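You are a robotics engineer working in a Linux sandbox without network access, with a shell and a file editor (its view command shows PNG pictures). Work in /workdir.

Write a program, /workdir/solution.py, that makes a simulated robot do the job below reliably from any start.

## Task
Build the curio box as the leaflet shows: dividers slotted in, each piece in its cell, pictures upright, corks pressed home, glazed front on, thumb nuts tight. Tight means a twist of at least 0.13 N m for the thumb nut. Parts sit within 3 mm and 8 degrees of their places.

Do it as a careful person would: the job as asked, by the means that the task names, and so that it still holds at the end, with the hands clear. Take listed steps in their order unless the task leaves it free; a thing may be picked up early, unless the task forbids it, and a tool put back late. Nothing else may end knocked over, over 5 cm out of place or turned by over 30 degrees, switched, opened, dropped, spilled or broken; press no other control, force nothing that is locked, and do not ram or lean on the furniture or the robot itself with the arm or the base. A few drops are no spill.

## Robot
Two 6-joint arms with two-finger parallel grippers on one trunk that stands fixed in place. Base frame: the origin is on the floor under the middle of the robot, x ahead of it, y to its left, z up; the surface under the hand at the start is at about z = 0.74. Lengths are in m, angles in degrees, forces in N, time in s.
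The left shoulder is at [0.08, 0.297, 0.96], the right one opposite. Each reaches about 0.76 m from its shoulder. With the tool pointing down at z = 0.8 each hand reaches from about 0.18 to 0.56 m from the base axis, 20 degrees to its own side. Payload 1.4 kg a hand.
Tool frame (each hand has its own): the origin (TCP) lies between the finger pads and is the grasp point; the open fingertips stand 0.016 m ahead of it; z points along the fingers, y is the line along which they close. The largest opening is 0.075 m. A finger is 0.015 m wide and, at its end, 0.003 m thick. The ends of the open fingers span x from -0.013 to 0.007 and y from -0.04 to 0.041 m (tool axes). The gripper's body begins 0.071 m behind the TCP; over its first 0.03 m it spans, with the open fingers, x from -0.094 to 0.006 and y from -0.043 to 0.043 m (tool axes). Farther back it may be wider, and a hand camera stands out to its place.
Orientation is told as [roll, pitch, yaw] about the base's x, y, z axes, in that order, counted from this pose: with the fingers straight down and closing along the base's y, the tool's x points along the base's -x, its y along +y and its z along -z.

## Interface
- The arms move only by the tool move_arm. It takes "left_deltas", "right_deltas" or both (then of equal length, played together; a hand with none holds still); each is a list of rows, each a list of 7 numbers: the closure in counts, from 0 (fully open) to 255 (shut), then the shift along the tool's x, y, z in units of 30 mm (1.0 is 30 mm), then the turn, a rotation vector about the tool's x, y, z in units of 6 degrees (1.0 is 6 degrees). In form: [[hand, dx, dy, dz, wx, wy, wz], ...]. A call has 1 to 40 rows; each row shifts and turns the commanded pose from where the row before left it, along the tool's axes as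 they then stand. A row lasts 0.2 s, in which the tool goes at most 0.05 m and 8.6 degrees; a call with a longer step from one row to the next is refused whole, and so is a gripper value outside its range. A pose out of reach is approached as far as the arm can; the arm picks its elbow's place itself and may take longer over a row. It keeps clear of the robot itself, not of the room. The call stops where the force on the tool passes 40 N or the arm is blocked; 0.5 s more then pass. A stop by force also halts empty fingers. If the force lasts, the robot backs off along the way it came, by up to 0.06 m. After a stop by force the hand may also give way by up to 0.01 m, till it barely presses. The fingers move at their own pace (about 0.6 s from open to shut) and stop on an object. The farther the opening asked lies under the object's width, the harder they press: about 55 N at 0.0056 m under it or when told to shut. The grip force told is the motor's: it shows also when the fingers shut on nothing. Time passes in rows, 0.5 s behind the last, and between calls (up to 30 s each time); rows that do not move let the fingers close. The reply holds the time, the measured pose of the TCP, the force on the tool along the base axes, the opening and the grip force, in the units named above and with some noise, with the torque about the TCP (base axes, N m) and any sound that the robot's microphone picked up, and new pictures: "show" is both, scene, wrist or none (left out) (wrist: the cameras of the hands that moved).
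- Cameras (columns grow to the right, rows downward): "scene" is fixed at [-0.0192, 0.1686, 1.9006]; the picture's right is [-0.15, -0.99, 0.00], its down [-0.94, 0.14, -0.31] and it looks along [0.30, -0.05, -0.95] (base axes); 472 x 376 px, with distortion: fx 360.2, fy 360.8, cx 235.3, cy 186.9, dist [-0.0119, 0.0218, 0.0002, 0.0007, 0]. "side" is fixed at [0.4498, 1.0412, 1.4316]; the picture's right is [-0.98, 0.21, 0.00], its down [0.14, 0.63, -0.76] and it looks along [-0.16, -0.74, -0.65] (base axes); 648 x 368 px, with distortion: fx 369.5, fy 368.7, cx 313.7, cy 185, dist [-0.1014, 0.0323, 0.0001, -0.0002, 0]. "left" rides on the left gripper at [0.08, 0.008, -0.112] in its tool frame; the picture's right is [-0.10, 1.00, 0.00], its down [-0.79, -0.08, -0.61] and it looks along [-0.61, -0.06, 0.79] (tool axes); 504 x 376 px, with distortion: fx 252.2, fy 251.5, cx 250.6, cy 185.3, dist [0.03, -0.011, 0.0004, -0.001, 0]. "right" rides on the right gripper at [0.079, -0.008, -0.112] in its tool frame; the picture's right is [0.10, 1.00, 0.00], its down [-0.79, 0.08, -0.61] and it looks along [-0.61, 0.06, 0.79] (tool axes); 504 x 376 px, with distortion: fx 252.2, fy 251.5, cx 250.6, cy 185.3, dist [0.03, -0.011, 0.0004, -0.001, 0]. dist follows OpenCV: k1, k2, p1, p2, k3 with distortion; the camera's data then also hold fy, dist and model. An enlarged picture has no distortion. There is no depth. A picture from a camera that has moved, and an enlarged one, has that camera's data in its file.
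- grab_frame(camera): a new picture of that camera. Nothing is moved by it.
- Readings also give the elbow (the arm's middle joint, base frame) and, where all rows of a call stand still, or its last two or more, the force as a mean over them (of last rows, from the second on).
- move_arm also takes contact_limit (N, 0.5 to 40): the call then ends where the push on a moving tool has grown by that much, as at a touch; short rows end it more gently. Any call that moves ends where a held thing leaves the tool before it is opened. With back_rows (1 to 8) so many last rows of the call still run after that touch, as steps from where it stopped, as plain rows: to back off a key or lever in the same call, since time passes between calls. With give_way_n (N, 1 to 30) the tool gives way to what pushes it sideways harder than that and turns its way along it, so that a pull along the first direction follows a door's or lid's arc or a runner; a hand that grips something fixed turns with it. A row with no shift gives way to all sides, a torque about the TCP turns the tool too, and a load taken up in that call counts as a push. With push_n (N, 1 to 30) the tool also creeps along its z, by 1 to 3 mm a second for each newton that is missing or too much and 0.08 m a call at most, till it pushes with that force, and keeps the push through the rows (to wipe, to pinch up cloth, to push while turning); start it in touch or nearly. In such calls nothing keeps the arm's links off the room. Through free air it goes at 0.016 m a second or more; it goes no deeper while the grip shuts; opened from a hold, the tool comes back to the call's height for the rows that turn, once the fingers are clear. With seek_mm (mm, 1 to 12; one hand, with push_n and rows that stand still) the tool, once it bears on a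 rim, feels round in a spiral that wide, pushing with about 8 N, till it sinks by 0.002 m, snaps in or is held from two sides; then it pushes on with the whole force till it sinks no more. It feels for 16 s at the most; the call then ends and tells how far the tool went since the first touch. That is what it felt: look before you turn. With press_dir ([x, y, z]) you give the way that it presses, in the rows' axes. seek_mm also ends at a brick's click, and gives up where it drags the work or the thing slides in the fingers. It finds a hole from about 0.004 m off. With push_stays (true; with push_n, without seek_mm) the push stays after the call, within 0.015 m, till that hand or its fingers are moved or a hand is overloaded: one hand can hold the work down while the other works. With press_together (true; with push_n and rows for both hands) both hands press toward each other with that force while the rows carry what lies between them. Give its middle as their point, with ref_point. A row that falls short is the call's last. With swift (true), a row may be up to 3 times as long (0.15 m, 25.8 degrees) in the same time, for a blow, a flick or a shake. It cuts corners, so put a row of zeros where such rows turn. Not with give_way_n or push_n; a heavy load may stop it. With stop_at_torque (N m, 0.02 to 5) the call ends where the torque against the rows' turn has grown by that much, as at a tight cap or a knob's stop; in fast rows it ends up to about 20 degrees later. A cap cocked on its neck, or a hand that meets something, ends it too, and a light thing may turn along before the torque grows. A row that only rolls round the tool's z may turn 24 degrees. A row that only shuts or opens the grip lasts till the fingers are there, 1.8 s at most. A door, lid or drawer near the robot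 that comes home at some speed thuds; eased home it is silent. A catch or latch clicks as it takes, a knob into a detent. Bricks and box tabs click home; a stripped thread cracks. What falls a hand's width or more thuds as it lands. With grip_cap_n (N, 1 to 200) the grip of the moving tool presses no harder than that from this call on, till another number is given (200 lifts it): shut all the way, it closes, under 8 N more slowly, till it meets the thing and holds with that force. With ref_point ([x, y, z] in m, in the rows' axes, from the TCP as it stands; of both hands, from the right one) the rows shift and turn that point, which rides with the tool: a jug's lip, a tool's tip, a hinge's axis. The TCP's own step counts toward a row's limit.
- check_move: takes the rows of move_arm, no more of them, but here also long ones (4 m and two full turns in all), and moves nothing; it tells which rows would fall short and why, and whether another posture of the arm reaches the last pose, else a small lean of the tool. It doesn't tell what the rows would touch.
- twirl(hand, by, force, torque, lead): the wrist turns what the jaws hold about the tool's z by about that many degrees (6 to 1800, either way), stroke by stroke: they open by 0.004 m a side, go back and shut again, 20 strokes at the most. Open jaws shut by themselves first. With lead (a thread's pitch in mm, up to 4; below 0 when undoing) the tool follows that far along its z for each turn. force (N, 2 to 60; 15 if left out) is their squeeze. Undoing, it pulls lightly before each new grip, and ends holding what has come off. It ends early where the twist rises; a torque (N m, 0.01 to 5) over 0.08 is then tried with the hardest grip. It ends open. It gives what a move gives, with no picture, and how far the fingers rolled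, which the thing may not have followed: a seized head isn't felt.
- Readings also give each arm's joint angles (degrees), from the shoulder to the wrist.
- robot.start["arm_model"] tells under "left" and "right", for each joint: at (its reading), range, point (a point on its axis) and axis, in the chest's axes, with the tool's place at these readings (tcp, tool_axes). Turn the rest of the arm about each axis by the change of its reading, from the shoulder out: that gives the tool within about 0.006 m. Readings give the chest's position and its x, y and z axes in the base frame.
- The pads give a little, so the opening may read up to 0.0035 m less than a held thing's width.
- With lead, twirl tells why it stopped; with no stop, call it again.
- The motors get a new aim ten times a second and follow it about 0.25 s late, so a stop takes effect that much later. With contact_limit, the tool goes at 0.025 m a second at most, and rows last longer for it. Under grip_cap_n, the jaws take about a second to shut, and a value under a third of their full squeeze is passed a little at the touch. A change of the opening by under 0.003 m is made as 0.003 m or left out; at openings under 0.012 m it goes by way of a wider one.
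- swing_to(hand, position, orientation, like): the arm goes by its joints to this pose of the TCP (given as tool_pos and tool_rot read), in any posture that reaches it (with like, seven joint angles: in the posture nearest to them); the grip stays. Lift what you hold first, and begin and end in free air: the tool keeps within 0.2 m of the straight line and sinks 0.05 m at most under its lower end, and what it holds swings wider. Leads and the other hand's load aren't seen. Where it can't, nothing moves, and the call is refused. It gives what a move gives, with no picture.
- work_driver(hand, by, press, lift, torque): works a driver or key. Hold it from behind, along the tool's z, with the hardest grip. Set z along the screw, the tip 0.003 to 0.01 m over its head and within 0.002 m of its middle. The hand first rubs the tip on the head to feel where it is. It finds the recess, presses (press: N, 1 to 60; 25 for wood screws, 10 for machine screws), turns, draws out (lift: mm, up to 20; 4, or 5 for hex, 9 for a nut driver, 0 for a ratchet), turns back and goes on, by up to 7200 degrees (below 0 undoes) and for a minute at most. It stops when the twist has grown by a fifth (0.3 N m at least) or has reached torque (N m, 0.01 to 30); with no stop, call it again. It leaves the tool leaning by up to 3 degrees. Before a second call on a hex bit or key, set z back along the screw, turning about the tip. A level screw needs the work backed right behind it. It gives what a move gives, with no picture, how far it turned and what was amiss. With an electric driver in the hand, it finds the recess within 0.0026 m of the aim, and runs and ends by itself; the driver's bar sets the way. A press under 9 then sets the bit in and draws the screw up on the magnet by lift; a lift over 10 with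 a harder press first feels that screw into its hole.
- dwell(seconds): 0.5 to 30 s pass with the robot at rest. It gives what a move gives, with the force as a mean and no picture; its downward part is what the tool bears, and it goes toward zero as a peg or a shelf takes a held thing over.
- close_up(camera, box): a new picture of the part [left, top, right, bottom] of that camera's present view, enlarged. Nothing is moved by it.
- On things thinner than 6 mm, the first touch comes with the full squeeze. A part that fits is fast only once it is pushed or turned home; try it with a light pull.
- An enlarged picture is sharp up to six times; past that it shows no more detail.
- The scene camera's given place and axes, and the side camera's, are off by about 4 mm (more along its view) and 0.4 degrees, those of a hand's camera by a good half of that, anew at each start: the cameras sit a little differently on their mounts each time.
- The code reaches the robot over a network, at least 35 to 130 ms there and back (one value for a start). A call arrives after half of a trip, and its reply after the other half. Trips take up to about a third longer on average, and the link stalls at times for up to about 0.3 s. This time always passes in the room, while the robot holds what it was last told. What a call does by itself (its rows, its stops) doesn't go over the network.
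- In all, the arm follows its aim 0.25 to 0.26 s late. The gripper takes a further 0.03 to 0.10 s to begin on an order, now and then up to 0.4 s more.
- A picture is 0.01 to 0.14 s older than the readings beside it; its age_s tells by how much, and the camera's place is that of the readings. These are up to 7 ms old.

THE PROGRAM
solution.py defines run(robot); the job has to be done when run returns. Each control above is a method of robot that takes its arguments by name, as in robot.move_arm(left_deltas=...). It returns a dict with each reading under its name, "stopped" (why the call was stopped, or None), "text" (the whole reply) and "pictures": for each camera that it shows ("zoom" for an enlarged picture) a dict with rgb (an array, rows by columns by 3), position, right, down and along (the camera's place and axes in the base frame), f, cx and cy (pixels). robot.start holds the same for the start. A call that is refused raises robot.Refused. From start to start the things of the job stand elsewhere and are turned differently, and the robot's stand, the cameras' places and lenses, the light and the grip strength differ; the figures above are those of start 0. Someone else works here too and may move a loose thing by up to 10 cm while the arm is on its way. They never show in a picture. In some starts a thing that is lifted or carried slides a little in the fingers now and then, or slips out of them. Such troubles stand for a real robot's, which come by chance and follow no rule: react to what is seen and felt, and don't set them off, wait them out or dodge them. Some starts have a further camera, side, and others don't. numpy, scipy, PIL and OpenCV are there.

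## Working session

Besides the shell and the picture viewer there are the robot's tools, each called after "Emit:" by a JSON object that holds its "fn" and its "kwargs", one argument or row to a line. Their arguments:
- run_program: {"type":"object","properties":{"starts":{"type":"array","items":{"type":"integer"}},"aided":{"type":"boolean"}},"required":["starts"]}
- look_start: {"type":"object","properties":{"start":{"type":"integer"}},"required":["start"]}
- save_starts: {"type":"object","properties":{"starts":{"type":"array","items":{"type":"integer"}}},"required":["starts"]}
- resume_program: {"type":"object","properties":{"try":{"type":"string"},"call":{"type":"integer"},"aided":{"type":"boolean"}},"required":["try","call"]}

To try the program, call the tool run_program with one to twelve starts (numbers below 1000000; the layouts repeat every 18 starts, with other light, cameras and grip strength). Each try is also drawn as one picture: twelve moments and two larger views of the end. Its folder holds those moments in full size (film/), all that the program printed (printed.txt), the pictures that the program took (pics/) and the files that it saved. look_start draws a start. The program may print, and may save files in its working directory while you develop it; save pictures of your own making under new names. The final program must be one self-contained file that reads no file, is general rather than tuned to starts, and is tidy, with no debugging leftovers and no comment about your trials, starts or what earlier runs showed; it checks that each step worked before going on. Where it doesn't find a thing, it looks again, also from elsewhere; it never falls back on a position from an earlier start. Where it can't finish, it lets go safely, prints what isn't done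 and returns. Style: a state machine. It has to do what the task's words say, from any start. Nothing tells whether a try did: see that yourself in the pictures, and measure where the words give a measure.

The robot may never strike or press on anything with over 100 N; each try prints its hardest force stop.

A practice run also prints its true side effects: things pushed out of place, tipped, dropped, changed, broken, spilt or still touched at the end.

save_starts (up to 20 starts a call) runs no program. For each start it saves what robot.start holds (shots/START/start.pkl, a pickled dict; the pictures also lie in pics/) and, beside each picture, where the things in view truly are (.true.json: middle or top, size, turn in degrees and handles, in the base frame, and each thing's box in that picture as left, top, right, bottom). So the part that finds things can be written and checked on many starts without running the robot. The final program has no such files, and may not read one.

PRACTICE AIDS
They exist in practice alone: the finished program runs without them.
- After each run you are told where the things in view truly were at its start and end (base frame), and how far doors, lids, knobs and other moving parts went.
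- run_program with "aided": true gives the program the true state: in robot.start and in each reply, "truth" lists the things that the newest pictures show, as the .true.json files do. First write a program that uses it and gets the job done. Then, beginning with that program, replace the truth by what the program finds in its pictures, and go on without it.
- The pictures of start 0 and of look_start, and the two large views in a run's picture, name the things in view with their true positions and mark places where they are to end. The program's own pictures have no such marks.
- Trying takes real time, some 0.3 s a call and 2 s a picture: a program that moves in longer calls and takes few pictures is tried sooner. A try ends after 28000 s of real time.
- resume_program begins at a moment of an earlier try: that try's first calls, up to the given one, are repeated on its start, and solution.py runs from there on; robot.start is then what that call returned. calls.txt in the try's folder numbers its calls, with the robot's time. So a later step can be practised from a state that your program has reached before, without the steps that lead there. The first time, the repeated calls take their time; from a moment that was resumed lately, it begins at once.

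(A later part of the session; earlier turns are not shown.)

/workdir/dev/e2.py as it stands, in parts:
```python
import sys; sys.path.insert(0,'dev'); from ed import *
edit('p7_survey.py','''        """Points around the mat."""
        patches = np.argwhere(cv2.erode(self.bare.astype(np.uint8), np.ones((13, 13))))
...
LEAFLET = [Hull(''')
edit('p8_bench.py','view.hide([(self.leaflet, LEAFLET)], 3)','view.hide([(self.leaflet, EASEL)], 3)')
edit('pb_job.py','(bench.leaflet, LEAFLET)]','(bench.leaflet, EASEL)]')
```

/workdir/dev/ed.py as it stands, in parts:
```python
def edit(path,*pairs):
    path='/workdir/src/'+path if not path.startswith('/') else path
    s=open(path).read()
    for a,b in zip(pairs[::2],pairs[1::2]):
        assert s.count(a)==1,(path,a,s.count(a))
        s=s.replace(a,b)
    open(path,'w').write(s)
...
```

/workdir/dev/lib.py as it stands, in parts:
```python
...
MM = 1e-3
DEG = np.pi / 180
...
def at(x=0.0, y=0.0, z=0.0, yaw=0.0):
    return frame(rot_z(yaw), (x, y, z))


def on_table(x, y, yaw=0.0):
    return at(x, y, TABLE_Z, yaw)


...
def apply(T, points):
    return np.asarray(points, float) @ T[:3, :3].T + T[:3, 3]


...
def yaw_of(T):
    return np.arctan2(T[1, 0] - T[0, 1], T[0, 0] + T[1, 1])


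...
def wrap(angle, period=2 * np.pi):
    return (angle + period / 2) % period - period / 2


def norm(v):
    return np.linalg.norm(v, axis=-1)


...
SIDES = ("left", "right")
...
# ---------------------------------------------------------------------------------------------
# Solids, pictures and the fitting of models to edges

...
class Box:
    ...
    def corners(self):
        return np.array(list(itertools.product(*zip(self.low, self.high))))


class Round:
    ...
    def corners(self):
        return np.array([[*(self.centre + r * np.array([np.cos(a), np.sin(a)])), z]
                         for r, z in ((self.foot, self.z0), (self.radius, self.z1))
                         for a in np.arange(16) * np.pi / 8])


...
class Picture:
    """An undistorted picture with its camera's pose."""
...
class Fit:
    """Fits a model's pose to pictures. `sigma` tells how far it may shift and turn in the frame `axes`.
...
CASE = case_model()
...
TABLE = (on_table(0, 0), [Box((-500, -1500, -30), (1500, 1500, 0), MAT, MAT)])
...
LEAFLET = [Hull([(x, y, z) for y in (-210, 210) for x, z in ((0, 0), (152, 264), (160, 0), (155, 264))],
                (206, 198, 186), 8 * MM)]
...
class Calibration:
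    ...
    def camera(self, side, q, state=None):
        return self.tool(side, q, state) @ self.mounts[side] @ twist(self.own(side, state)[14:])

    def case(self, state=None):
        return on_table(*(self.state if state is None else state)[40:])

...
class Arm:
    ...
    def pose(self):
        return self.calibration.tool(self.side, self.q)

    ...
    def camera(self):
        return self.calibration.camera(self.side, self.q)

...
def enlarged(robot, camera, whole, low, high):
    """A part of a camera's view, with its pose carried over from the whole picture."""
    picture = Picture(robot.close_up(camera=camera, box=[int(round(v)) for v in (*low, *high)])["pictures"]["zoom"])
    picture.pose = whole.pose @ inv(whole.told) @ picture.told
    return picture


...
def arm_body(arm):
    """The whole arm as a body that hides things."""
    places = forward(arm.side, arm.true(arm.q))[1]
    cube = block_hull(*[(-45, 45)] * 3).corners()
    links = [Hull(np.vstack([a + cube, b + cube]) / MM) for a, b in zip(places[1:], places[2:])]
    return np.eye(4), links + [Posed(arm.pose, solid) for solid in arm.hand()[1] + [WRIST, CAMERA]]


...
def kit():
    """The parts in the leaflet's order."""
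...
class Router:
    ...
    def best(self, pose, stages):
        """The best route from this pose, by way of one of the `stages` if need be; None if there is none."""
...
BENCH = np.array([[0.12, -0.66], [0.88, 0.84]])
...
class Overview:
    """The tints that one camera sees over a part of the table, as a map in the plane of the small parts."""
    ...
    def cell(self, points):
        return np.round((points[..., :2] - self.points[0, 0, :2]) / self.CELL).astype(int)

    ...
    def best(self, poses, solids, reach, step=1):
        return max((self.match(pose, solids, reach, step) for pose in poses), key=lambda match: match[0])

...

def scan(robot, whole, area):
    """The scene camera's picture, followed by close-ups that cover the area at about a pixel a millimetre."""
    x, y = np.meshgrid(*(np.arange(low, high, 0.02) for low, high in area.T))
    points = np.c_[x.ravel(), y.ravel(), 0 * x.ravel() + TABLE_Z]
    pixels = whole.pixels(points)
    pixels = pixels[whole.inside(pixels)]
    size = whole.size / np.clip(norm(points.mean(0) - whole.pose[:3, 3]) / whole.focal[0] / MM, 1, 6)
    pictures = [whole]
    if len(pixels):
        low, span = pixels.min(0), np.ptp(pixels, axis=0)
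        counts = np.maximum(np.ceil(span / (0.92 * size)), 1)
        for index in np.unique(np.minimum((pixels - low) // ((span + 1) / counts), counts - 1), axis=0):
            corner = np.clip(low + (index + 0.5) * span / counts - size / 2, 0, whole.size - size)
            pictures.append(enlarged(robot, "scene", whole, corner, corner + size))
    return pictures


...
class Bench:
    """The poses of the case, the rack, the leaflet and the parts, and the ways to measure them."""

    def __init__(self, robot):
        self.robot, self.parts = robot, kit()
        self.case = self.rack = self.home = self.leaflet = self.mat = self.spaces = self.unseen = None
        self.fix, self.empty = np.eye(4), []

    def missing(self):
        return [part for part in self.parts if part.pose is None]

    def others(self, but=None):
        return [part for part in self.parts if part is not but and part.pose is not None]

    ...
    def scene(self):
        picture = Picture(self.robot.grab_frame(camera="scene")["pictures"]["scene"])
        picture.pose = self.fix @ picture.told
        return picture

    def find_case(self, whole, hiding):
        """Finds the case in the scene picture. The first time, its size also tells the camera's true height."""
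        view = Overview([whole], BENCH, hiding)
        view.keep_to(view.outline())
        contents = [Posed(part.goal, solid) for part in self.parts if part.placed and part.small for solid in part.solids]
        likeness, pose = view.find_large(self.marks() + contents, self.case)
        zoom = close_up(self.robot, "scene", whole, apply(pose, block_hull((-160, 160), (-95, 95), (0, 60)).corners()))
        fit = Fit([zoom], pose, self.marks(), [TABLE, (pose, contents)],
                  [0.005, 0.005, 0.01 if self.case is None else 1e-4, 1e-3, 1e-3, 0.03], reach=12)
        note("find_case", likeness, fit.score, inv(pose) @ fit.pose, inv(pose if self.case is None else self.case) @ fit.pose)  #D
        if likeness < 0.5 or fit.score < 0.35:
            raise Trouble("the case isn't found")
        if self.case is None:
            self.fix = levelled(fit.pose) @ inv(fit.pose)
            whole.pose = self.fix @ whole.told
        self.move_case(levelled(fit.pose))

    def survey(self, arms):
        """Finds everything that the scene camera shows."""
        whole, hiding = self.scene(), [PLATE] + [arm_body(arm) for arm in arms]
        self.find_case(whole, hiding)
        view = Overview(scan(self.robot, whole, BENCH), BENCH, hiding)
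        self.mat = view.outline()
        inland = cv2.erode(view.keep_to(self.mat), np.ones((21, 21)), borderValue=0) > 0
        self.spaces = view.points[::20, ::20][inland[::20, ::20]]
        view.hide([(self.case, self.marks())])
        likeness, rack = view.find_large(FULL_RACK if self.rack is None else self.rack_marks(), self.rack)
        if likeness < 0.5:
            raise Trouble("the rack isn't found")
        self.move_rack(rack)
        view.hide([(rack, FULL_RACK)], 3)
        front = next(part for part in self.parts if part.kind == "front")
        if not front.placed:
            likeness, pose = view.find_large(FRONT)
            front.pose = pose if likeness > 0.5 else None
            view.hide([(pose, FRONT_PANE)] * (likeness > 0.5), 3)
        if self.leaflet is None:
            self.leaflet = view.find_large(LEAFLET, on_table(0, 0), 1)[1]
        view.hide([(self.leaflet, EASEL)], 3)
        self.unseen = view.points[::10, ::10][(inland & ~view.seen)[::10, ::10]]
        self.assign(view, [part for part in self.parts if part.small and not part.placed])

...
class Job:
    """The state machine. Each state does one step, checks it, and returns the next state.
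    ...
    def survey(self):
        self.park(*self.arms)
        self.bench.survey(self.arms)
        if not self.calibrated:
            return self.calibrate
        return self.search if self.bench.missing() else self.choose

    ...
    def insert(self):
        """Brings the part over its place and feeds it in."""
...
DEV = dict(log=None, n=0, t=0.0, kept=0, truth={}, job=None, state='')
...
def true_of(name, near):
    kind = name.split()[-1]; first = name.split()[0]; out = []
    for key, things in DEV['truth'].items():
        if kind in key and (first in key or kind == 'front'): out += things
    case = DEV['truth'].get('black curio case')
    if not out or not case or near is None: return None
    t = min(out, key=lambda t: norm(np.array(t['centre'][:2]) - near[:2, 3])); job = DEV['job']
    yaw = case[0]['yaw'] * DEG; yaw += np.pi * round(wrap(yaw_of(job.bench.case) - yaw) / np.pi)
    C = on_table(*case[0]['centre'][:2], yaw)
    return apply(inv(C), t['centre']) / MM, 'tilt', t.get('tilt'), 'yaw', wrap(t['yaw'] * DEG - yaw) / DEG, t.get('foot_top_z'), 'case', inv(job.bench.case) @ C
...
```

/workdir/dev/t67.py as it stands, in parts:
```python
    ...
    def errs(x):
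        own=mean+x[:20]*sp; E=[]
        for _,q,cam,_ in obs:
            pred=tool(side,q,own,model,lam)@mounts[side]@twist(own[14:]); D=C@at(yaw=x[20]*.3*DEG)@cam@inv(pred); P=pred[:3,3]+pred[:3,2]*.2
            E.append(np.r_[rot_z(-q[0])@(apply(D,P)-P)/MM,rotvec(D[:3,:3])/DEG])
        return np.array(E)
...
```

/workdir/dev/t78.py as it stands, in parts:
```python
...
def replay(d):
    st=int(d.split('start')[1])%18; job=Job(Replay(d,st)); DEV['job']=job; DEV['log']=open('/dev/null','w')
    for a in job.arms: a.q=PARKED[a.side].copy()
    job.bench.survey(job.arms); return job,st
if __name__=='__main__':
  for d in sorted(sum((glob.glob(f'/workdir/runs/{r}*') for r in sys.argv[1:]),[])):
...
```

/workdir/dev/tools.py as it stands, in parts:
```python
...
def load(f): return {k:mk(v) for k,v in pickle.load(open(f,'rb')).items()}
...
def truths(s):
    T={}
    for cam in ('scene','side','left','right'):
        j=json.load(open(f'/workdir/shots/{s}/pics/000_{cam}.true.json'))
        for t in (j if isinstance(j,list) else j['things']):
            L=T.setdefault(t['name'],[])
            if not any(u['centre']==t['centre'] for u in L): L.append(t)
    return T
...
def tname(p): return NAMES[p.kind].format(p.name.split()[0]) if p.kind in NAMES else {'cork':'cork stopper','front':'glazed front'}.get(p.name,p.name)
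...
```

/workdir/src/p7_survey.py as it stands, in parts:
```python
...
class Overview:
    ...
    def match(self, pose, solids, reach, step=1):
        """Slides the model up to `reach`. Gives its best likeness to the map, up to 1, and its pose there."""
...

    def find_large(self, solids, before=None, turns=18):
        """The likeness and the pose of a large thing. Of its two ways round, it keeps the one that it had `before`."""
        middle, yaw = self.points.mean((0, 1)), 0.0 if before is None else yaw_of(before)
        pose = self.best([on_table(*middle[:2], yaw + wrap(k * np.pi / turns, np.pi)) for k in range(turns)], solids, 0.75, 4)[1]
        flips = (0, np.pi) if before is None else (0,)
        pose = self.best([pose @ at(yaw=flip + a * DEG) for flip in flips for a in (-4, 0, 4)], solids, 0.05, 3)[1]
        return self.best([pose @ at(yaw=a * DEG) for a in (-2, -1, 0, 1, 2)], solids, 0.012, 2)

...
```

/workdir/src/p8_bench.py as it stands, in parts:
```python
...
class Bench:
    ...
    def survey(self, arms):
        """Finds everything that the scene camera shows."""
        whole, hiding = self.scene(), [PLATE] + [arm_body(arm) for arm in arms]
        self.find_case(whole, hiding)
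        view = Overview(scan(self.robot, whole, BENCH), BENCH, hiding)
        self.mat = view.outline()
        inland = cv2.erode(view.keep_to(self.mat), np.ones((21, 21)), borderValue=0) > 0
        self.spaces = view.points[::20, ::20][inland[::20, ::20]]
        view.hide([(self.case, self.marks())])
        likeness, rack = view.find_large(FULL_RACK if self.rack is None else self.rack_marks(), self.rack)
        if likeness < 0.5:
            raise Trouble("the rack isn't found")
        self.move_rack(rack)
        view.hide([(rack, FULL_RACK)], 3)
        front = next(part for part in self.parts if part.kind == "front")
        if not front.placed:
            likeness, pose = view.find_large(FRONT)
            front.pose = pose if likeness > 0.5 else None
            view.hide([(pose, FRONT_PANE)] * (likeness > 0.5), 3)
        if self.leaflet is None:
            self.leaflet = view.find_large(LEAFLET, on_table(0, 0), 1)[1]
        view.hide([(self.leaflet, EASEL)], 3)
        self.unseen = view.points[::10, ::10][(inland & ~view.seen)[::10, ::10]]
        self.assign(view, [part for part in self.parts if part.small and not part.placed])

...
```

View /workdir/v/a.png

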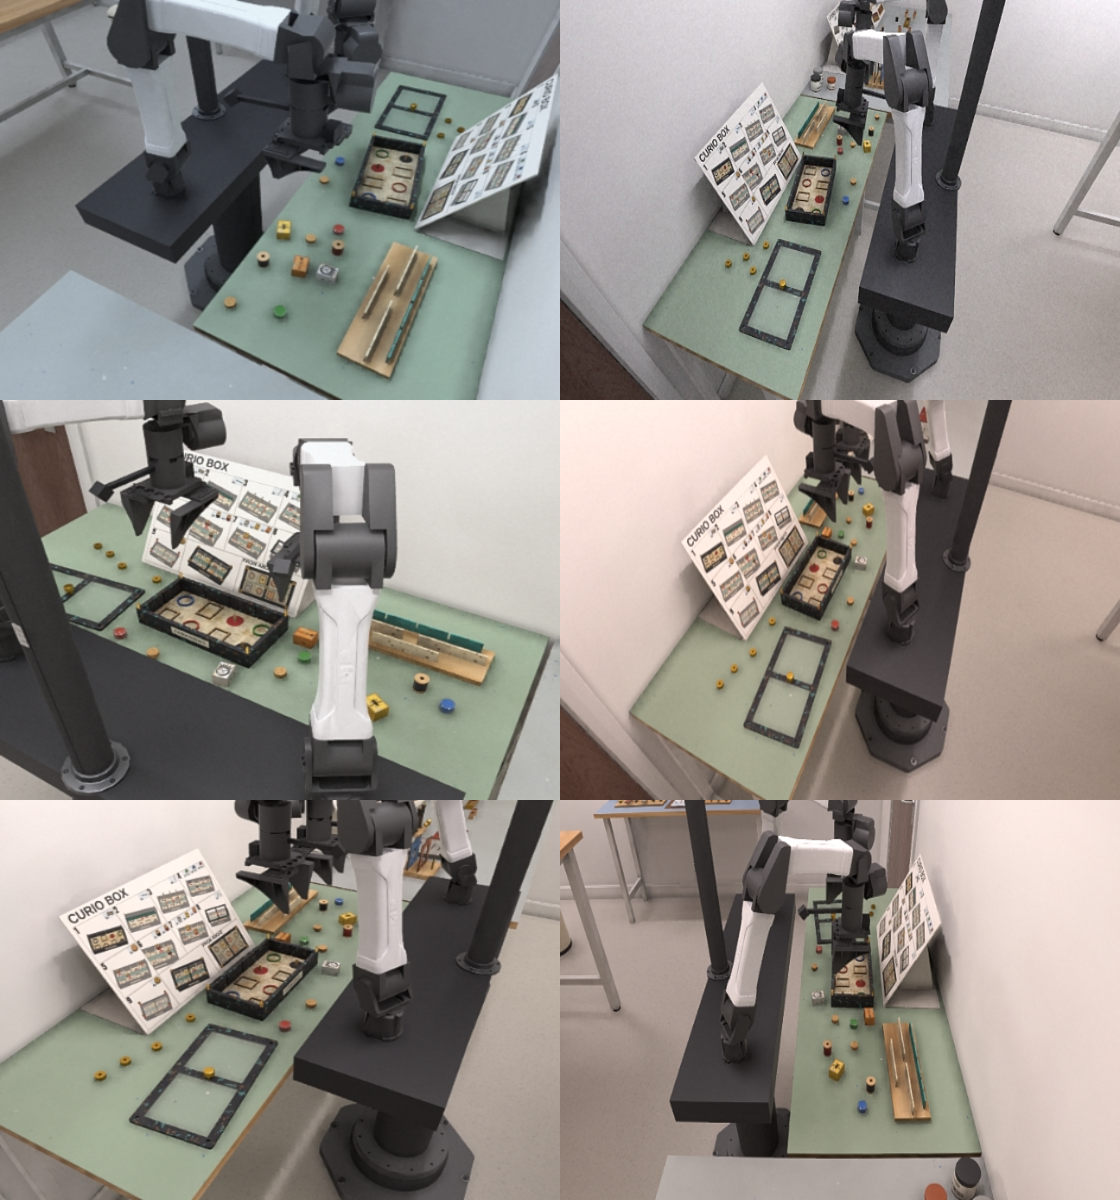

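```bash
cd /workdir; python3 - <<'EOF'
import sys; sys.path.insert(0,'dev')
from ed import *
edit('p7_survey.py',
'''def scan(robot, whole, area):
    """The scene camera's picture, followed by close-ups that cover the area at about a pixel a millimetre."""
''','''def scan(robot, camera, whole, area):
    """A fixed camera's picture, followed by close-ups that cover the area at about a pixel a millimetre."""
''','enlarged(robot, "scene", whole, corner, corner + size)','enlarged(robot, camera, whole, corner, corner + size)')
edit('p8_bench.py',
'''        self.robot, self.parts = robot, kit()
''','''        self.robot, self.parts, pictures = robot, kit(), robot.start["pictures"]
        self.camera = min((name for name in pictures if name not in SIDES), key=lambda name: pictures[name]["along"][2])
''',
'''self.robot.grab_frame(camera="scene")["pictures"]["scene"]''','''self.robot.grab_frame(camera=self.camera)["pictures"][self.camera]''',
'''close_up(self.robot, "scene", whole,''','''close_up(self.robot, self.camera, whole,''',
'''scan(self.robot, whole, BENCH)''','''scan(self.robot, self.camera, whole, BENCH)''',
'''    """The poses of the case, the rack, the leaflet and the parts, and the ways to measure them."""
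''','''    """The poses of the case, the rack, the leaflet and the parts, and the ways to measure them.

    Of the fixed cameras, the one that looks down most steeply serves as the scene camera.
    """
''')
EOF
bash dev/build.sh; cat > dev/t81.py <<'EOF'
# survey on saved starts with faked close-ups
from tools import *
import lib
class Fake(FakeRobot):
    def grab_frame(s,camera): return {'pictures':{camera:s.start['pictures'][camera]}}
    def close_up(s,camera,box):
        d=s.start['pictures'][camera]; p=Picture(d); k=p.size[0]/(box[2]-box[0])
        M=np.array([[k,0,-k*box[0]],[0,k,-k*box[1]]]); rgb=cv2.warpAffine(p.rgb,M,tuple(p.size.tolist()),flags=cv2.INTER_CUBIC)
        return {'pictures':{'zoom':{**d,'rgb':rgb,'dist':None,'f':p.focal[0]*k,'fy':p.focal[1]*k,'cx':(p.centre[0]-box[0])*k,'cy':(p.centre[1]-box[1])*k}}}
def one(st,cam=None):
    job=Job(Fake(st)); DEV['job']=job; DEV['log']=open('/dev/null','w'); b=job.bench
    if cam: b.camera=cam
    b.survey(job.arms); return job
def report(st,cam):
    j=json.load(open(f'/workdir/shots/{st}/pics/000_{cam}.json')); head=f"{st%18:2d} {st} {cam} {j['along'][2]:.2f}"
    try: job=one(st,cam)
    except Trouble as e: return head+' '+str(e),None
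    b=job.bench; T=truths(st); c=np.array(T['black curio case'][0]['centre']); d=c[:2]-b.case[:2,3]; errs={}
    for p in b.parts:
        ts=T.get(tname(p),[])
        if p.pose is not None and ts and p.kind!='cork' and p.kind!='reel': errs[p.name]=min(norm(p.pose[:2,3]+d-t['centre'][:2]) for t in ts)
    leaf=(b.leaflet[:2,3]+d)/MM
    return f"{head} case {norm(d)/MM:.0f} leaf {leaf.round()} missing {len(b.missing())} bad {[(k,round(v/MM)) for k,v in errs.items() if v>.014]}",leaf
if __name__=='__main__':
    cam=sys.argv[1]; sts=[int(a) for a in sys.argv[2:]] or range(1000,1100)
    for st in sorted(sts,key=lambda s:(s%18,s)): print(report(st,cam)[0],flush=True)
EOF
cd dev; (python3 t81.py scene > /tmp/scene.txt 2>&1 &  python3 t81.py side $(seq 1000 1053) > /tmp/side.txt 2>&1; wait); cut -c1-130 /tmp/scene.txt
```

```text
 0 1008 scene -0.99 case 1 leaf [445. 285.] missing 1 bad []
 0 1026 scene -0.99 case 15 leaf [443. 285.] missing 4 bad []
 0 1044 scene -0.99 case 7 leaf [445. 283.] missing 3 bad []
 0 1062 scene -0.98 case 2 leaf [446. 287.] missing 4 bad []
 0 1080 scene -0.96 case 9 leaf [442. 282.] missing 1 bad []
 0 1098 scene -0.94 case 5 leaf [447. 286.] missing 3 bad []
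 1 1009 scene -0.97 case 2 leaf [596. 158.] missing 0 bad []
 1 1027 scene -0.98 case 14 leaf [596. 156.] missing 0 bad []
 1 1045 scene -0.98 case 4 leaf [595. 161.] missing 2 bad []
 1 1063 scene -0.99 case 8 leaf [596. 160.] missing 3 bad []
 1 1081 scene -0.99 case 7 leaf [596. 160.] missing 0 bad []
 1 1099 scene -0.98 case 3 leaf [594. 160.] missing 2 bad []
 2 1010 scene -0.90 case 4 leaf [487. 201.] missing 1 bad []
 2 1028 scene -0.91 case 7 leaf [505. 118.] missing 8 bad []
 2 1046 scene -0.89 case 8 leaf [331. 105.] missing 8 bad []
 2 1064 scene -0.97 case 6 leaf [502. 191.] missing 2 bad []
 2 1082 scene -0.97 case 11 leaf [509. 191.] missing 4 bad [('watch block', 607)]
 3 1011 scene -0.95 case 8 leaf [589.  54.] missing 0 bad []
 3 1029 scene -0.94 case 5 leaf [589.  51.] missing 0 bad []
 3 1047 scene -0.97 case 2 leaf [591.  50.] missing 0 bad []
 3 1065 scene -0.95 the case isn't found
 3 1083 scene -0.98 case 4 leaf [591.  52.] missing 0 bad []
 4 1012 scene -0.95 the case isn't found
 4 1030 scene -0.94 case 13 leaf [641. 243.] missing 1 bad []
 4 1048 scene -1.00 case 6 leaf [639. 243.] missing 2 bad []
 4 1066 scene -1.00 case 7 leaf [639. 243.] missing 0 bad []
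 4 1084 scene -1.00 case 4 leaf [639. 241.] missing 0 bad []
 5 1013 scene -0.99 case 12 leaf [602. 134.] missing 2 bad []
 5 1031 scene -1.00 case 5 leaf [600. 136.] missing 0 bad []
 5 1049 scene -0.98 case 3 leaf [602. 136.] missing 2 bad []
 5 1067 scene -0.98 case 10 leaf [600. 136.] missing 0 bad []
 5 1085 scene -0.99 case 6 leaf [600. 138.] missing 2 bad []
 6 1014 scene -0.98 case 10 leaf [446. 285.] missing 1 bad []
 6 1032 scene -0.94 case 4 leaf [441. 288.] missing 2 bad []
 6 1050 scene -0.95 the case isn't found
 6 1068 scene -0.99 the case isn't found
 6 1086 scene -0.94 case 7 leaf [445. 289.] missing 1 bad []
 7 1015 scene -0.96 case 5 leaf [601. 273.] missing 0 bad []
 7 1033 scene -0.96 case 8 leaf [600. 273.] missing 5 bad []
 7 1051 scene -0.99 case 11 leaf [598. 270.] missing 0 bad []
 7 1069 scene -0.91 case 10 leaf [601. 270.] missing 3 bad []
 7 1087 scene -0.92 case 7 leaf [600. 270.] missing 5 bad [('watch block', 301), ('glazed front', 89)]
 8 1016 scene -0.91 case 6 leaf [550. 121.] missing 3 bad []
 8 1034 scene -0.90 case 13 leaf [547. 125.] missing 3 bad []
 8 1052 scene -0.94 case 5 leaf [548. 123.] missing 4 bad []
 8 1070 scene -0.99 case 6 leaf [544. 120.] missing 2 bad []
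 8 1088 scene -0.97 case 4 leaf [549. 125.] missing 0 bad []
 9 1017 scene -0.93 case 11 leaf [603.  96.] missing 3 bad []
 9 1035 scene -0.90 case 12 leaf [602.  98.] missing 3 bad []
 9 1053 scene -0.95 case 6 leaf [602.  99.] missing 4 bad []
 9 1071 scene -0.98 case 4 leaf [600.  96.] missing 0 bad []
 9 1089 scene -0.98 case 0 leaf [601.  97.] missing 0 bad []
10 1000 scene -0.95 case 12 leaf [491. 178.] missing 4 bad []
10 1018 scene -1.00 case 11 leaf [488. 184.] missing 1 bad [('watch block', 609)]
10 1036 scene -0.95 case 10 leaf [491. 181.] missing 3 bad [('glazed front', 88)]
10 1054 scene -0.98 case 8 leaf [487. 183.] missing 3 bad [('watch block', 595)]
10 1072 scene -0.92 case 5 leaf [490. 183.] missing 3 bad [('glazed front', 92)]
10 1090 scene -0.98 case 5 leaf [487. 183.] missing 2 bad [('watch block', 126)]
11 1001 scene -0.97 the case isn't found
11 1019 scene -0.90 the rack isn't found
11 1037 scene -0.63 case 4 leaf [480. 216.] missing 5 bad []
11 1055 scene -0.89 the rack isn't found
11 1073 scene -0.89 the rack isn't found
11 1091 scene -0.63 case 5 leaf [468. 194.] missing 3 bad []
12 1002 scene -0.98 case 3 leaf [582. 210.] missing 0 bad []
12 1020 scene -0.97 case 1 leaf [583. 213.] missing 1 bad []
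12 1038 scene -0.93 case 9 leaf [586. 210.] missing 2 bad []
12 1056 scene -0.98 case 14 leaf [582. 209.] missing 0 bad []
12 1074 scene -0.98 case 2 leaf [582. 213.] missing 0 bad [('watch block', 26)]
12 1092 scene -0.98 case 8 leaf [583. 210.] missing 1 bad []
13 1003 scene -0.99 the case isn't found
13 1021 scene -0.94 the case isn't found
13 1039 scene -0.92 the case isn't found
13 1057 scene -0.99 case 2 leaf [444. 133.] missing 1 bad []
13 1075 scene -0.90 case 0 leaf [372. 142.] missing 6 bad []
13 1093 scene -0.94 the case isn't found
14 1004 scene -0.74 case 12 leaf [545. 137.] missing 1 bad []
14 1022 scene -0.91 case 4 leaf [545. 137.] missing 3 bad []
14 1040 scene -0.93 case 17 leaf [548. 133.] missing 2 bad []
14 1058 scene -0.98 case 10 leaf [545. 136.] missing 3 bad []
14 1076 scene -0.98 case 9 leaf [545. 135.] missing 6 bad []
14 1094 scene -0.94 case 3 leaf [547. 137.] missing 5 bad []
15 1005 scene -0.99 case 4 leaf [544. 144.] missing 1 bad []
15 1023 scene -0.96 case 6 leaf [543. 140.] missing 6 bad []
15 1041 scene -0.97 case 6 leaf [544. 142.] missing 3 bad []
15 1059 scene -0.98 case 11 leaf [546. 142.] missing 1 bad []
15 1077 scene -0.99 case 6 leaf [541. 143.] missing 1 bad []
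15 1095 scene -0.99 case 4 leaf [543. 143.] missing 2 bad []
16 1006 scene -0.96 case 3 leaf [591. 187.] missing 0 bad []
16 1024 scene -0.99 case 6 leaf [590. 184.] missing 0 bad []
16 1042 scene -0.94 case 13 leaf [593. 186.] missing 1 bad []
16 1060 scene -0.96 case 5 leaf [592. 184.] missing 0 bad []
16 1078 scene -1.00 case 4 leaf [590. 184.] missing 1 bad []
16 1096 scene -0.91 case 6 leaf [592. 186.] missing 2 bad []
17 1007 scene -0.98 case 9 leaf [588. 249.] missing 1 bad []
17 1025 scene -1.00 case 2 leaf [587. 249.] missing 1 bad []
17 1043 scene -0.97 case 4 leaf [587. 249.] missing 1 bad []
17 1061 scene -0.97 case 11 leaf [586. 250.] missing 2 bad []
17 1079 scene -0.98 case 8 leaf [587. 248.] missing 0 bad []
17 1097 scene -0.98 case 2 leaf [590. 249.] missing 0 bad []
```

```bash
cd /workdir/dev; cut -c1-130 /tmp/side.txt | head -60; cat > t82.py <<'EOF'
from t81 import *
ims=[]
for a in sys.argv[1:]:
    st,cam=(a.split(':')+['scene'])[:2]; st=int(st); S={}
    old=lib.Overview.find_large
    def fl(self,solids,*k):
        if solids is LEAFLET:
            im=np.clip(128+self.tints*200,0,255).astype(np.uint8); im[self.bare]=(60,140,60); im[~self.seen]=(40,40,120); S['im']=im; S['view']=self
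        return old(self,solids,*k)
    lib.Overview.find_large=fl
    job=one(st,cam); lib.Overview.find_large=old; v=S['view']; im=S['im']; b=job.bench
    c=apply(b.leaflet,LEAFLET[0].corners()); cells=v.cell(v.eye+(c-v.eye)*(v.LEVEL-v.eye[2])/(c[:,2:]-v.eye[2]))
    cv2.polylines(im,[cv2.convexHull(cells[:,::-1].astype(np.int32))],True,(255,255,0),2)
    pic=cv2.resize(v.pictures[0].rgb,(400,300)); ims.append(np.hstack([cv2.resize(im[::-1,::-1],(592,300)),pic]))
cv2.imwrite('/workdir/v/a.png',np.vstack(ims)[...,::-1])
EOF
python3 t82.py 1028 1046 1075 1010
```

```text
 0 1008 side -0.83 case 11 leaf [445. 284.] missing 5 bad []
 0 1026 side -0.56 case 1 leaf [422. 277.] missing 3 bad []
 0 1044 side -0.73 case 5 leaf [447. 284.] missing 5 bad [('watch block', 215)]
 1 1009 side -0.69 case 7 leaf [597. 158.] missing 4 bad []
 1 1027 side -0.94 case 2 leaf [598. 159.] missing 5 bad []
 1 1045 side -0.47 case 4 leaf [566. 151.] missing 1 bad [('long divider', 25), ('short divider', 29), ('red jar', 23)]
 2 1010 side -0.77 case 7 leaf [499. 193.] missing 0 bad []
 2 1028 side -0.64 case 9 leaf [503. 194.] missing 0 bad []
 2 1046 side -0.98 case 6 leaf [505. 192.] missing 1 bad [('watch block', 1074)]
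 3 1011 side -0.56 case 0 leaf [570.  42.] missing 4 bad [('fish block', 221)]
 3 1029 side -0.83 case 2 leaf [592.  54.] missing 0 bad []
 3 1047 side -0.65 case 6 leaf [592.  49.] missing 4 bad [('bee block', 302), ('fish block', 226)]
 4 1012 side -0.81 case 5 leaf [636. 242.] missing 2 bad []
 4 1030 side -0.83 case 11 leaf [638. 244.] missing 1 bad [('red jar', 425)]
 4 1048 side -0.64 case 6 leaf [640. 241.] missing 7 bad []
 5 1013 side -0.37 case 3 leaf [610. 138.] missing 0 bad []
 5 1031 side -0.86 case 4 leaf [600. 132.] missing 3 bad []
 5 1049 side -0.36 case 7 leaf [614. 136.] missing 5 bad [('red jar', 132)]
 6 1014 side -0.63 case 9 leaf [449. 281.] missing 7 bad [('short divider', 15)]
 6 1032 side -0.89 the case isn't found
 6 1050 side -0.67 case 2 leaf [443. 282.] missing 5 bad []
 7 1015 side -0.67 case 9 leaf [597. 272.] missing 1 bad []
 7 1033 side -0.74 case 8 leaf [597. 271.] missing 0 bad []
 7 1051 side -0.65 the case isn't found
 8 1016 side -0.70 case 5 leaf [532. 130.] missing 1 bad []
 8 1034 side -0.71 case 1 leaf [530. 135.] missing 2 bad [('glazed front', 87)]
 8 1052 side -0.69 case 2 leaf [530. 134.] missing 1 bad []
 9 1017 side -0.71 case 4 leaf [599.  99.] missing 0 bad [('glazed front', 234)]
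 9 1035 side -0.88 case 6 leaf [598.  97.] missing 1 bad []
 9 1053 side -0.80 case 2 leaf [597. 100.] missing 0 bad []
10 1000 side -0.69 case 5 leaf [ 157. -269.] missing 11 bad [('watch block', 399)]
10 1018 side -0.26 case 6 leaf [  2. 807.] missing 7 bad [('long divider', 22), ('short divider', 23), ('watch block', 633)]
10 1036 side -0.79 the case isn't found
11 1001 side -0.49 case 9 leaf [466. 198.] missing 5 bad [('fish block', 600)]
11 1019 side -0.91 case 6 leaf [492. 203.] missing 2 bad [('watch block', 478)]
11 1037 side -0.73 case 2 leaf [489. 205.] missing 0 bad []
12 1002 side -0.64 case 7 leaf [580. 211.] missing 0 bad []
12 1020 side -0.82 case 7 leaf [568. 227.] missing 3 bad []
12 1038 side -0.78 case 4 leaf [582. 209.] missing 2 bad []
13 1003 side -0.54 case 5 leaf [422. 127.] missing 5 bad [('red jar', 83)]
13 1021 side -0.36 case 10 leaf [267. 328.] missing 10 bad [('long divider', 15), ('short divider', 16), ('red jar', 83)]
13 1039 side -0.63 case 6 leaf [433. 139.] missing 1 bad [('glazed front', 457)]
14 1004 side -0.68 case 6 leaf [547. 135.] missing 4 bad []
14 1022 side -0.69 case 4 leaf [539. 140.] missing 2 bad []
14 1040 side -0.88 case 6 leaf [545. 134.] missing 0 bad []
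15 1005 side -0.61 case 0 leaf [543. 142.] missing 5 bad []
15 1023 side -0.84 the case isn't found
15 1041 side -0.80 case 13 leaf [541. 152.] missing 1 bad []
16 1006 side -0.88 the case isn't found
16 1024 side -0.78 case 10 leaf [580. 186.] missing 4 bad []
16 1042 side -0.71 case 12 leaf [590. 190.] missing 1 bad []
17 1007 side -0.40 case 10 leaf [576. 246.] missing 3 bad []
17 1025 side -0.39 case 4 leaf [574. 247.] missing 3 bad []
17 1043 side -0.72 case 2 leaf [589. 249.] missing 2 bad []
```

View /workdir/v/a.png

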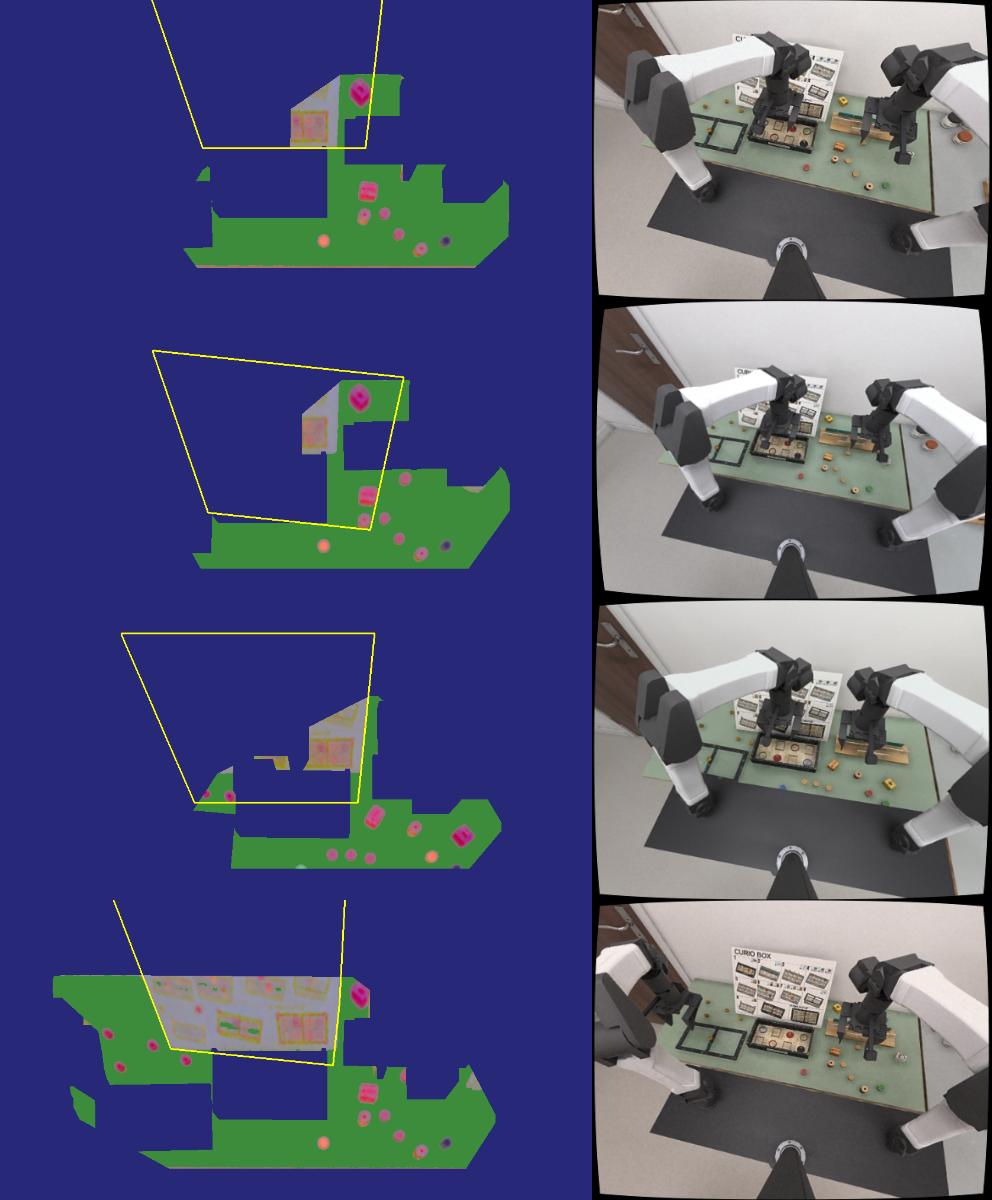

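```bash
cd /workdir; python3 - <<'EOF'
import sys; sys.path.insert(0,'dev')
from ed import *
edit('p8_bench.py',
'''            self.leaflet = view.find_large(LEAFLET, on_table(0, 0), 1)[1]
''','''            self.leaflet = view.find_leaflet(self.case)
''')
edit('p7_survey.py',
'''    def find_large(self, solids, before=None, turns=18):
''','''    def find_leaflet(self, case):
        """The pose of the leaflet, which faces the robot from behind the case."""
        pose = on_table(case[0, 3] + 0.16, case[1, 3])
        for reach, step in ((0.16, 4), (0.04, 3), (0.012, 2)):
            pose = self.match(pose, LEAFLET, reach, step)[1]
        return pose

    def find_large(self, solids, before=None):
''','''at(*middle[:2], yaw + wrap(k * np.pi / turns, np.pi)) for k in range(turns)]'''.replace('at(*middle','on_table(*middle'),
'''on_table(*middle[:2], yaw + wrap(k * 10 * DEG, np.pi)) for k in range(18)]''')
EOF
bash dev/build.sh; cd dev; (python3 t81.py scene $(seq 1000 1035) 1046 1075 1037 1091 > /tmp/scene.txt 2>&1 &  python3 t81.py side $(seq 1000 1053) > /tmp/side.txt 2>&1; wait); cat /tmp/scene.txt /tmp/side.txt | grep leaf | sort -n -s -k1,1 | awk '{gsub(/[\[\]\.]/," ",$0); if ($1!=l) printf "\n%s:", $1; l=$1; printf " %s(%s,%s)", $5, $9, $10}'
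```

```text
 99(446,285) 99(445,285) 83(443,285) 56(442,290) 73(448,285)
1: 97(596,156) 98(598,155) 69(589,155) 94(596,156) 47(586,157)
2: 90(503,192) 91(505,119) 89(503,117) 77(500,195) 64(506,206) 98(506,194)
3: 95(589,54) 94(590,52) 56(589,51) 83(590,50) 65(590,48)
4: 94(637,246) 81(637,260) 83(640,246) 64(637,248)
5: 99(601,138) 00(602,138) 37(604,116) 86(605,136) 36(604,166)
6: 98(448,284) 94(448,286) 63(444,286) 67(444,286)
7: 96(595,274) 96(600,275) 67(598,276) 74(601,275)
8: 91(550,123) 90(548,123) 70(548,121) 71(536,104) 69(546,123)
9: 93(600,96) 90(602,100) 71(602,113) 88(599,107) 80(599,99)
10: 95(487,176) 00(488,180) 69(372,3) 26(420,297)
11: 63(497,210) 63(482,206) 49(487,204) 91(492,202) 73(493,200)
12: 98(579,213) 97(584,213) 64(579,210) 82(583,214) 78(582,212)
13: 90(374,140) 54(442,136) 36(376,205) 63(444,138)
14: 74(546,135) 91(546,138) 68(546,135) 69(546,136) 88(546,129)
15: 99(543,144) 96(546,142) 61(546,138) 80(548,149)
16: 96(591,186) 99(591,186) 78(585,186) 71(591,186)
17: 98(589,260) 00(588,262) 40(580,260) 39(586,260) 72(589,255)
```

```bash
cd /workdir/dev; cat > t83.py <<'EOF'
from t81 import *
class Done(Exception): pass
def leaf(st,cam):
    S={}
    def fl(self,case):
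        S['v']=self; S['case']=case; raise Done
    old=lib.Overview.find_leaflet; lib.Overview.find_leaflet=fl
    try: one(st,cam)
    except Done: pass
    except Trouble: return None
    finally: lib.Overview.find_leaflet=old
    return S['v'],S['case'],DEV['job']
if __name__=='__main__':
  for st in sorted(map(int,sys.argv[2:]),key=lambda s:s%18):
    r=leaf(st,sys.argv[1])
    if not r: continue
    v,case,job=r; d=np.array(truths(st)['black curio case'][0]['centre'][:2])-case[:2,3]
    p=v.find_leaflet(case)
    q=v.best([p@at(yaw=a*DEG) for a in range(-8,9,2)],LEAFLET,.015,3)[1]
    f=Fit([v.pictures[0]],p,LEAFLET,[TABLE,(case,CASE)]+[arm_body(a) for a in job.arms],[.01,.01,1e-3,1e-3,1e-3,.05],reach=8,blind=True)
    print(st%18,st,*[((x[:2,3]+d)/MM).round().tolist()+[round(yaw_of(x)/DEG,1).item()] for x in (p,q,f.pose)],round(f.score,2),f.count,flush=True)
EOF
(python3 t83.py scene $(seq 1000 1017) > /tmp/scene.txt 2>&1 &  python3 t83.py side $(seq 1000 1017) > /tmp/side.txt 2>&1; wait); cat /tmp/scene.txt /tmp/side.txt | sort -n -s -k1,1
```

```text
0 1008 [446.0, 285.0, 0.0] [446.0, 285.0, 0.0] [444.0, 285.0, -0.2] 1.0 133
0 1008 [443.0, 285.0, 0.0] [443.0, 285.0, 0.0] [445.0, 273.0, 0.5] 0.63 148
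1 1009 [596.0, 156.0, 0.0] [596.0, 156.0, 0.0] [592.0, 160.0, -1.7] 1.0 105
1 1009 [589.0, 155.0, 0.0] [598.0, 155.0, -2.0] [595.0, 156.0, -2.2] 0.9 127
2 1010 [503.0, 192.0, 0.0] [489.0, 201.0, -6.0] [501.0, 192.0, 0.0] 0.91 150
2 1010 [500.0, 195.0, 0.0] [500.0, 195.0, 0.0] [501.0, 195.0, 0.4] 0.8 148
3 1011 [589.0, 54.0, 0.0] [589.0, 54.0, 0.0] [589.0, 52.0, -0.5] 1.0 94
3 1011 [589.0, 51.0, 0.0] [576.0, 38.0, 8.0] [593.0, 61.0, -0.4] 0.76 127
4 1012 [637.0, 260.0, 0.0] [637.0, 246.0, 2.0] [637.0, 248.0, 1.5] 0.83 194
5 1013 [601.0, 138.0, 0.0] [605.0, 133.0, 2.0] [600.0, 136.0, 0.4] 1.0 94
5 1013 [604.0, 116.0, 0.0] [613.0, 108.0, -8.0] [602.0, 97.0, 0.7] 0.75 79
6 1014 [448.0, 284.0, 0.0] [448.0, 284.0, 0.0] [445.0, 285.0, -0.3] 1.0 116
6 1014 [444.0, 286.0, 0.0] [449.0, 281.0, 4.0] [445.0, 284.0, 0.5] 0.85 119
7 1015 [595.0, 274.0, 0.0] [600.0, 269.0, 2.0] [597.0, 272.0, 2.2] 1.0 97
7 1015 [598.0, 276.0, 0.0] [598.0, 266.0, 2.0] [598.0, 268.0, 1.5] 0.82 148
8 1016 [550.0, 123.0, 0.0] [550.0, 123.0, 0.0] [547.0, 122.0, 0.2] 0.89 151
8 1016 [548.0, 121.0, 0.0] [535.0, 126.0, -2.0] [548.0, 125.0, 0.5] 0.86 201
9 1017 [600.0, 96.0, 0.0] [600.0, 96.0, 0.0] [597.0, 97.0, 0.5] 1.0 133
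9 1017 [602.0, 113.0, 0.0] [593.0, 104.0, -2.0] [599.0, 103.0, 0.8] 0.84 127
10 1000 [487.0, 176.0, 0.0] [487.0, 176.0, 0.0] [487.0, 182.0, -1.7] 1.0 150
10 1000 [372.0, 3.0, 0.0] [377.0, 16.0, -2.0] [384.0, -2.0, 0.9] 0.34 104
11 1001 [487.0, 204.0, 0.0] [473.0, 190.0, 8.0] [498.0, 199.0, -1.7] 0.82 170
12 1002 [579.0, 213.0, 0.0] [579.0, 213.0, 0.0] [581.0, 213.0, 0.5] 0.9 180
12 1002 [579.0, 210.0, 0.0] [565.0, 206.0, 4.0] [584.0, 206.0, -0.2] 0.8 127
13 1003 [442.0, 136.0, 0.0] [429.0, 123.0, 8.0] [444.0, 133.0, -0.0] 0.82 125
14 1004 [546.0, 135.0, 0.0] [546.0, 135.0, 0.0] [546.0, 138.0, -0.3] 0.85 188
14 1004 [546.0, 135.0, 0.0] [546.0, 135.0, 0.0] [543.0, 136.0, -0.1] 0.9 126
15 1005 [543.0, 144.0, 0.0] [543.0, 144.0, 0.0] [542.0, 144.0, -0.0] 1.0 186
15 1005 [546.0, 138.0, 0.0] [542.0, 134.0, 2.0] [543.0, 141.0, -0.8] 0.88 127
16 1006 [591.0, 186.0, 0.0] [591.0, 186.0, 0.0] [590.0, 186.0, 0.1] 1.0 171
17 1007 [589.0, 260.0, 0.0] [584.0, 246.0, 4.0] [586.0, 250.0, 3.5] 1.0 182
17 1007 [580.0, 260.0, 0.0] [567.0, 246.0, 8.0] [585.0, 256.0, 2.0] 0.79 122
```

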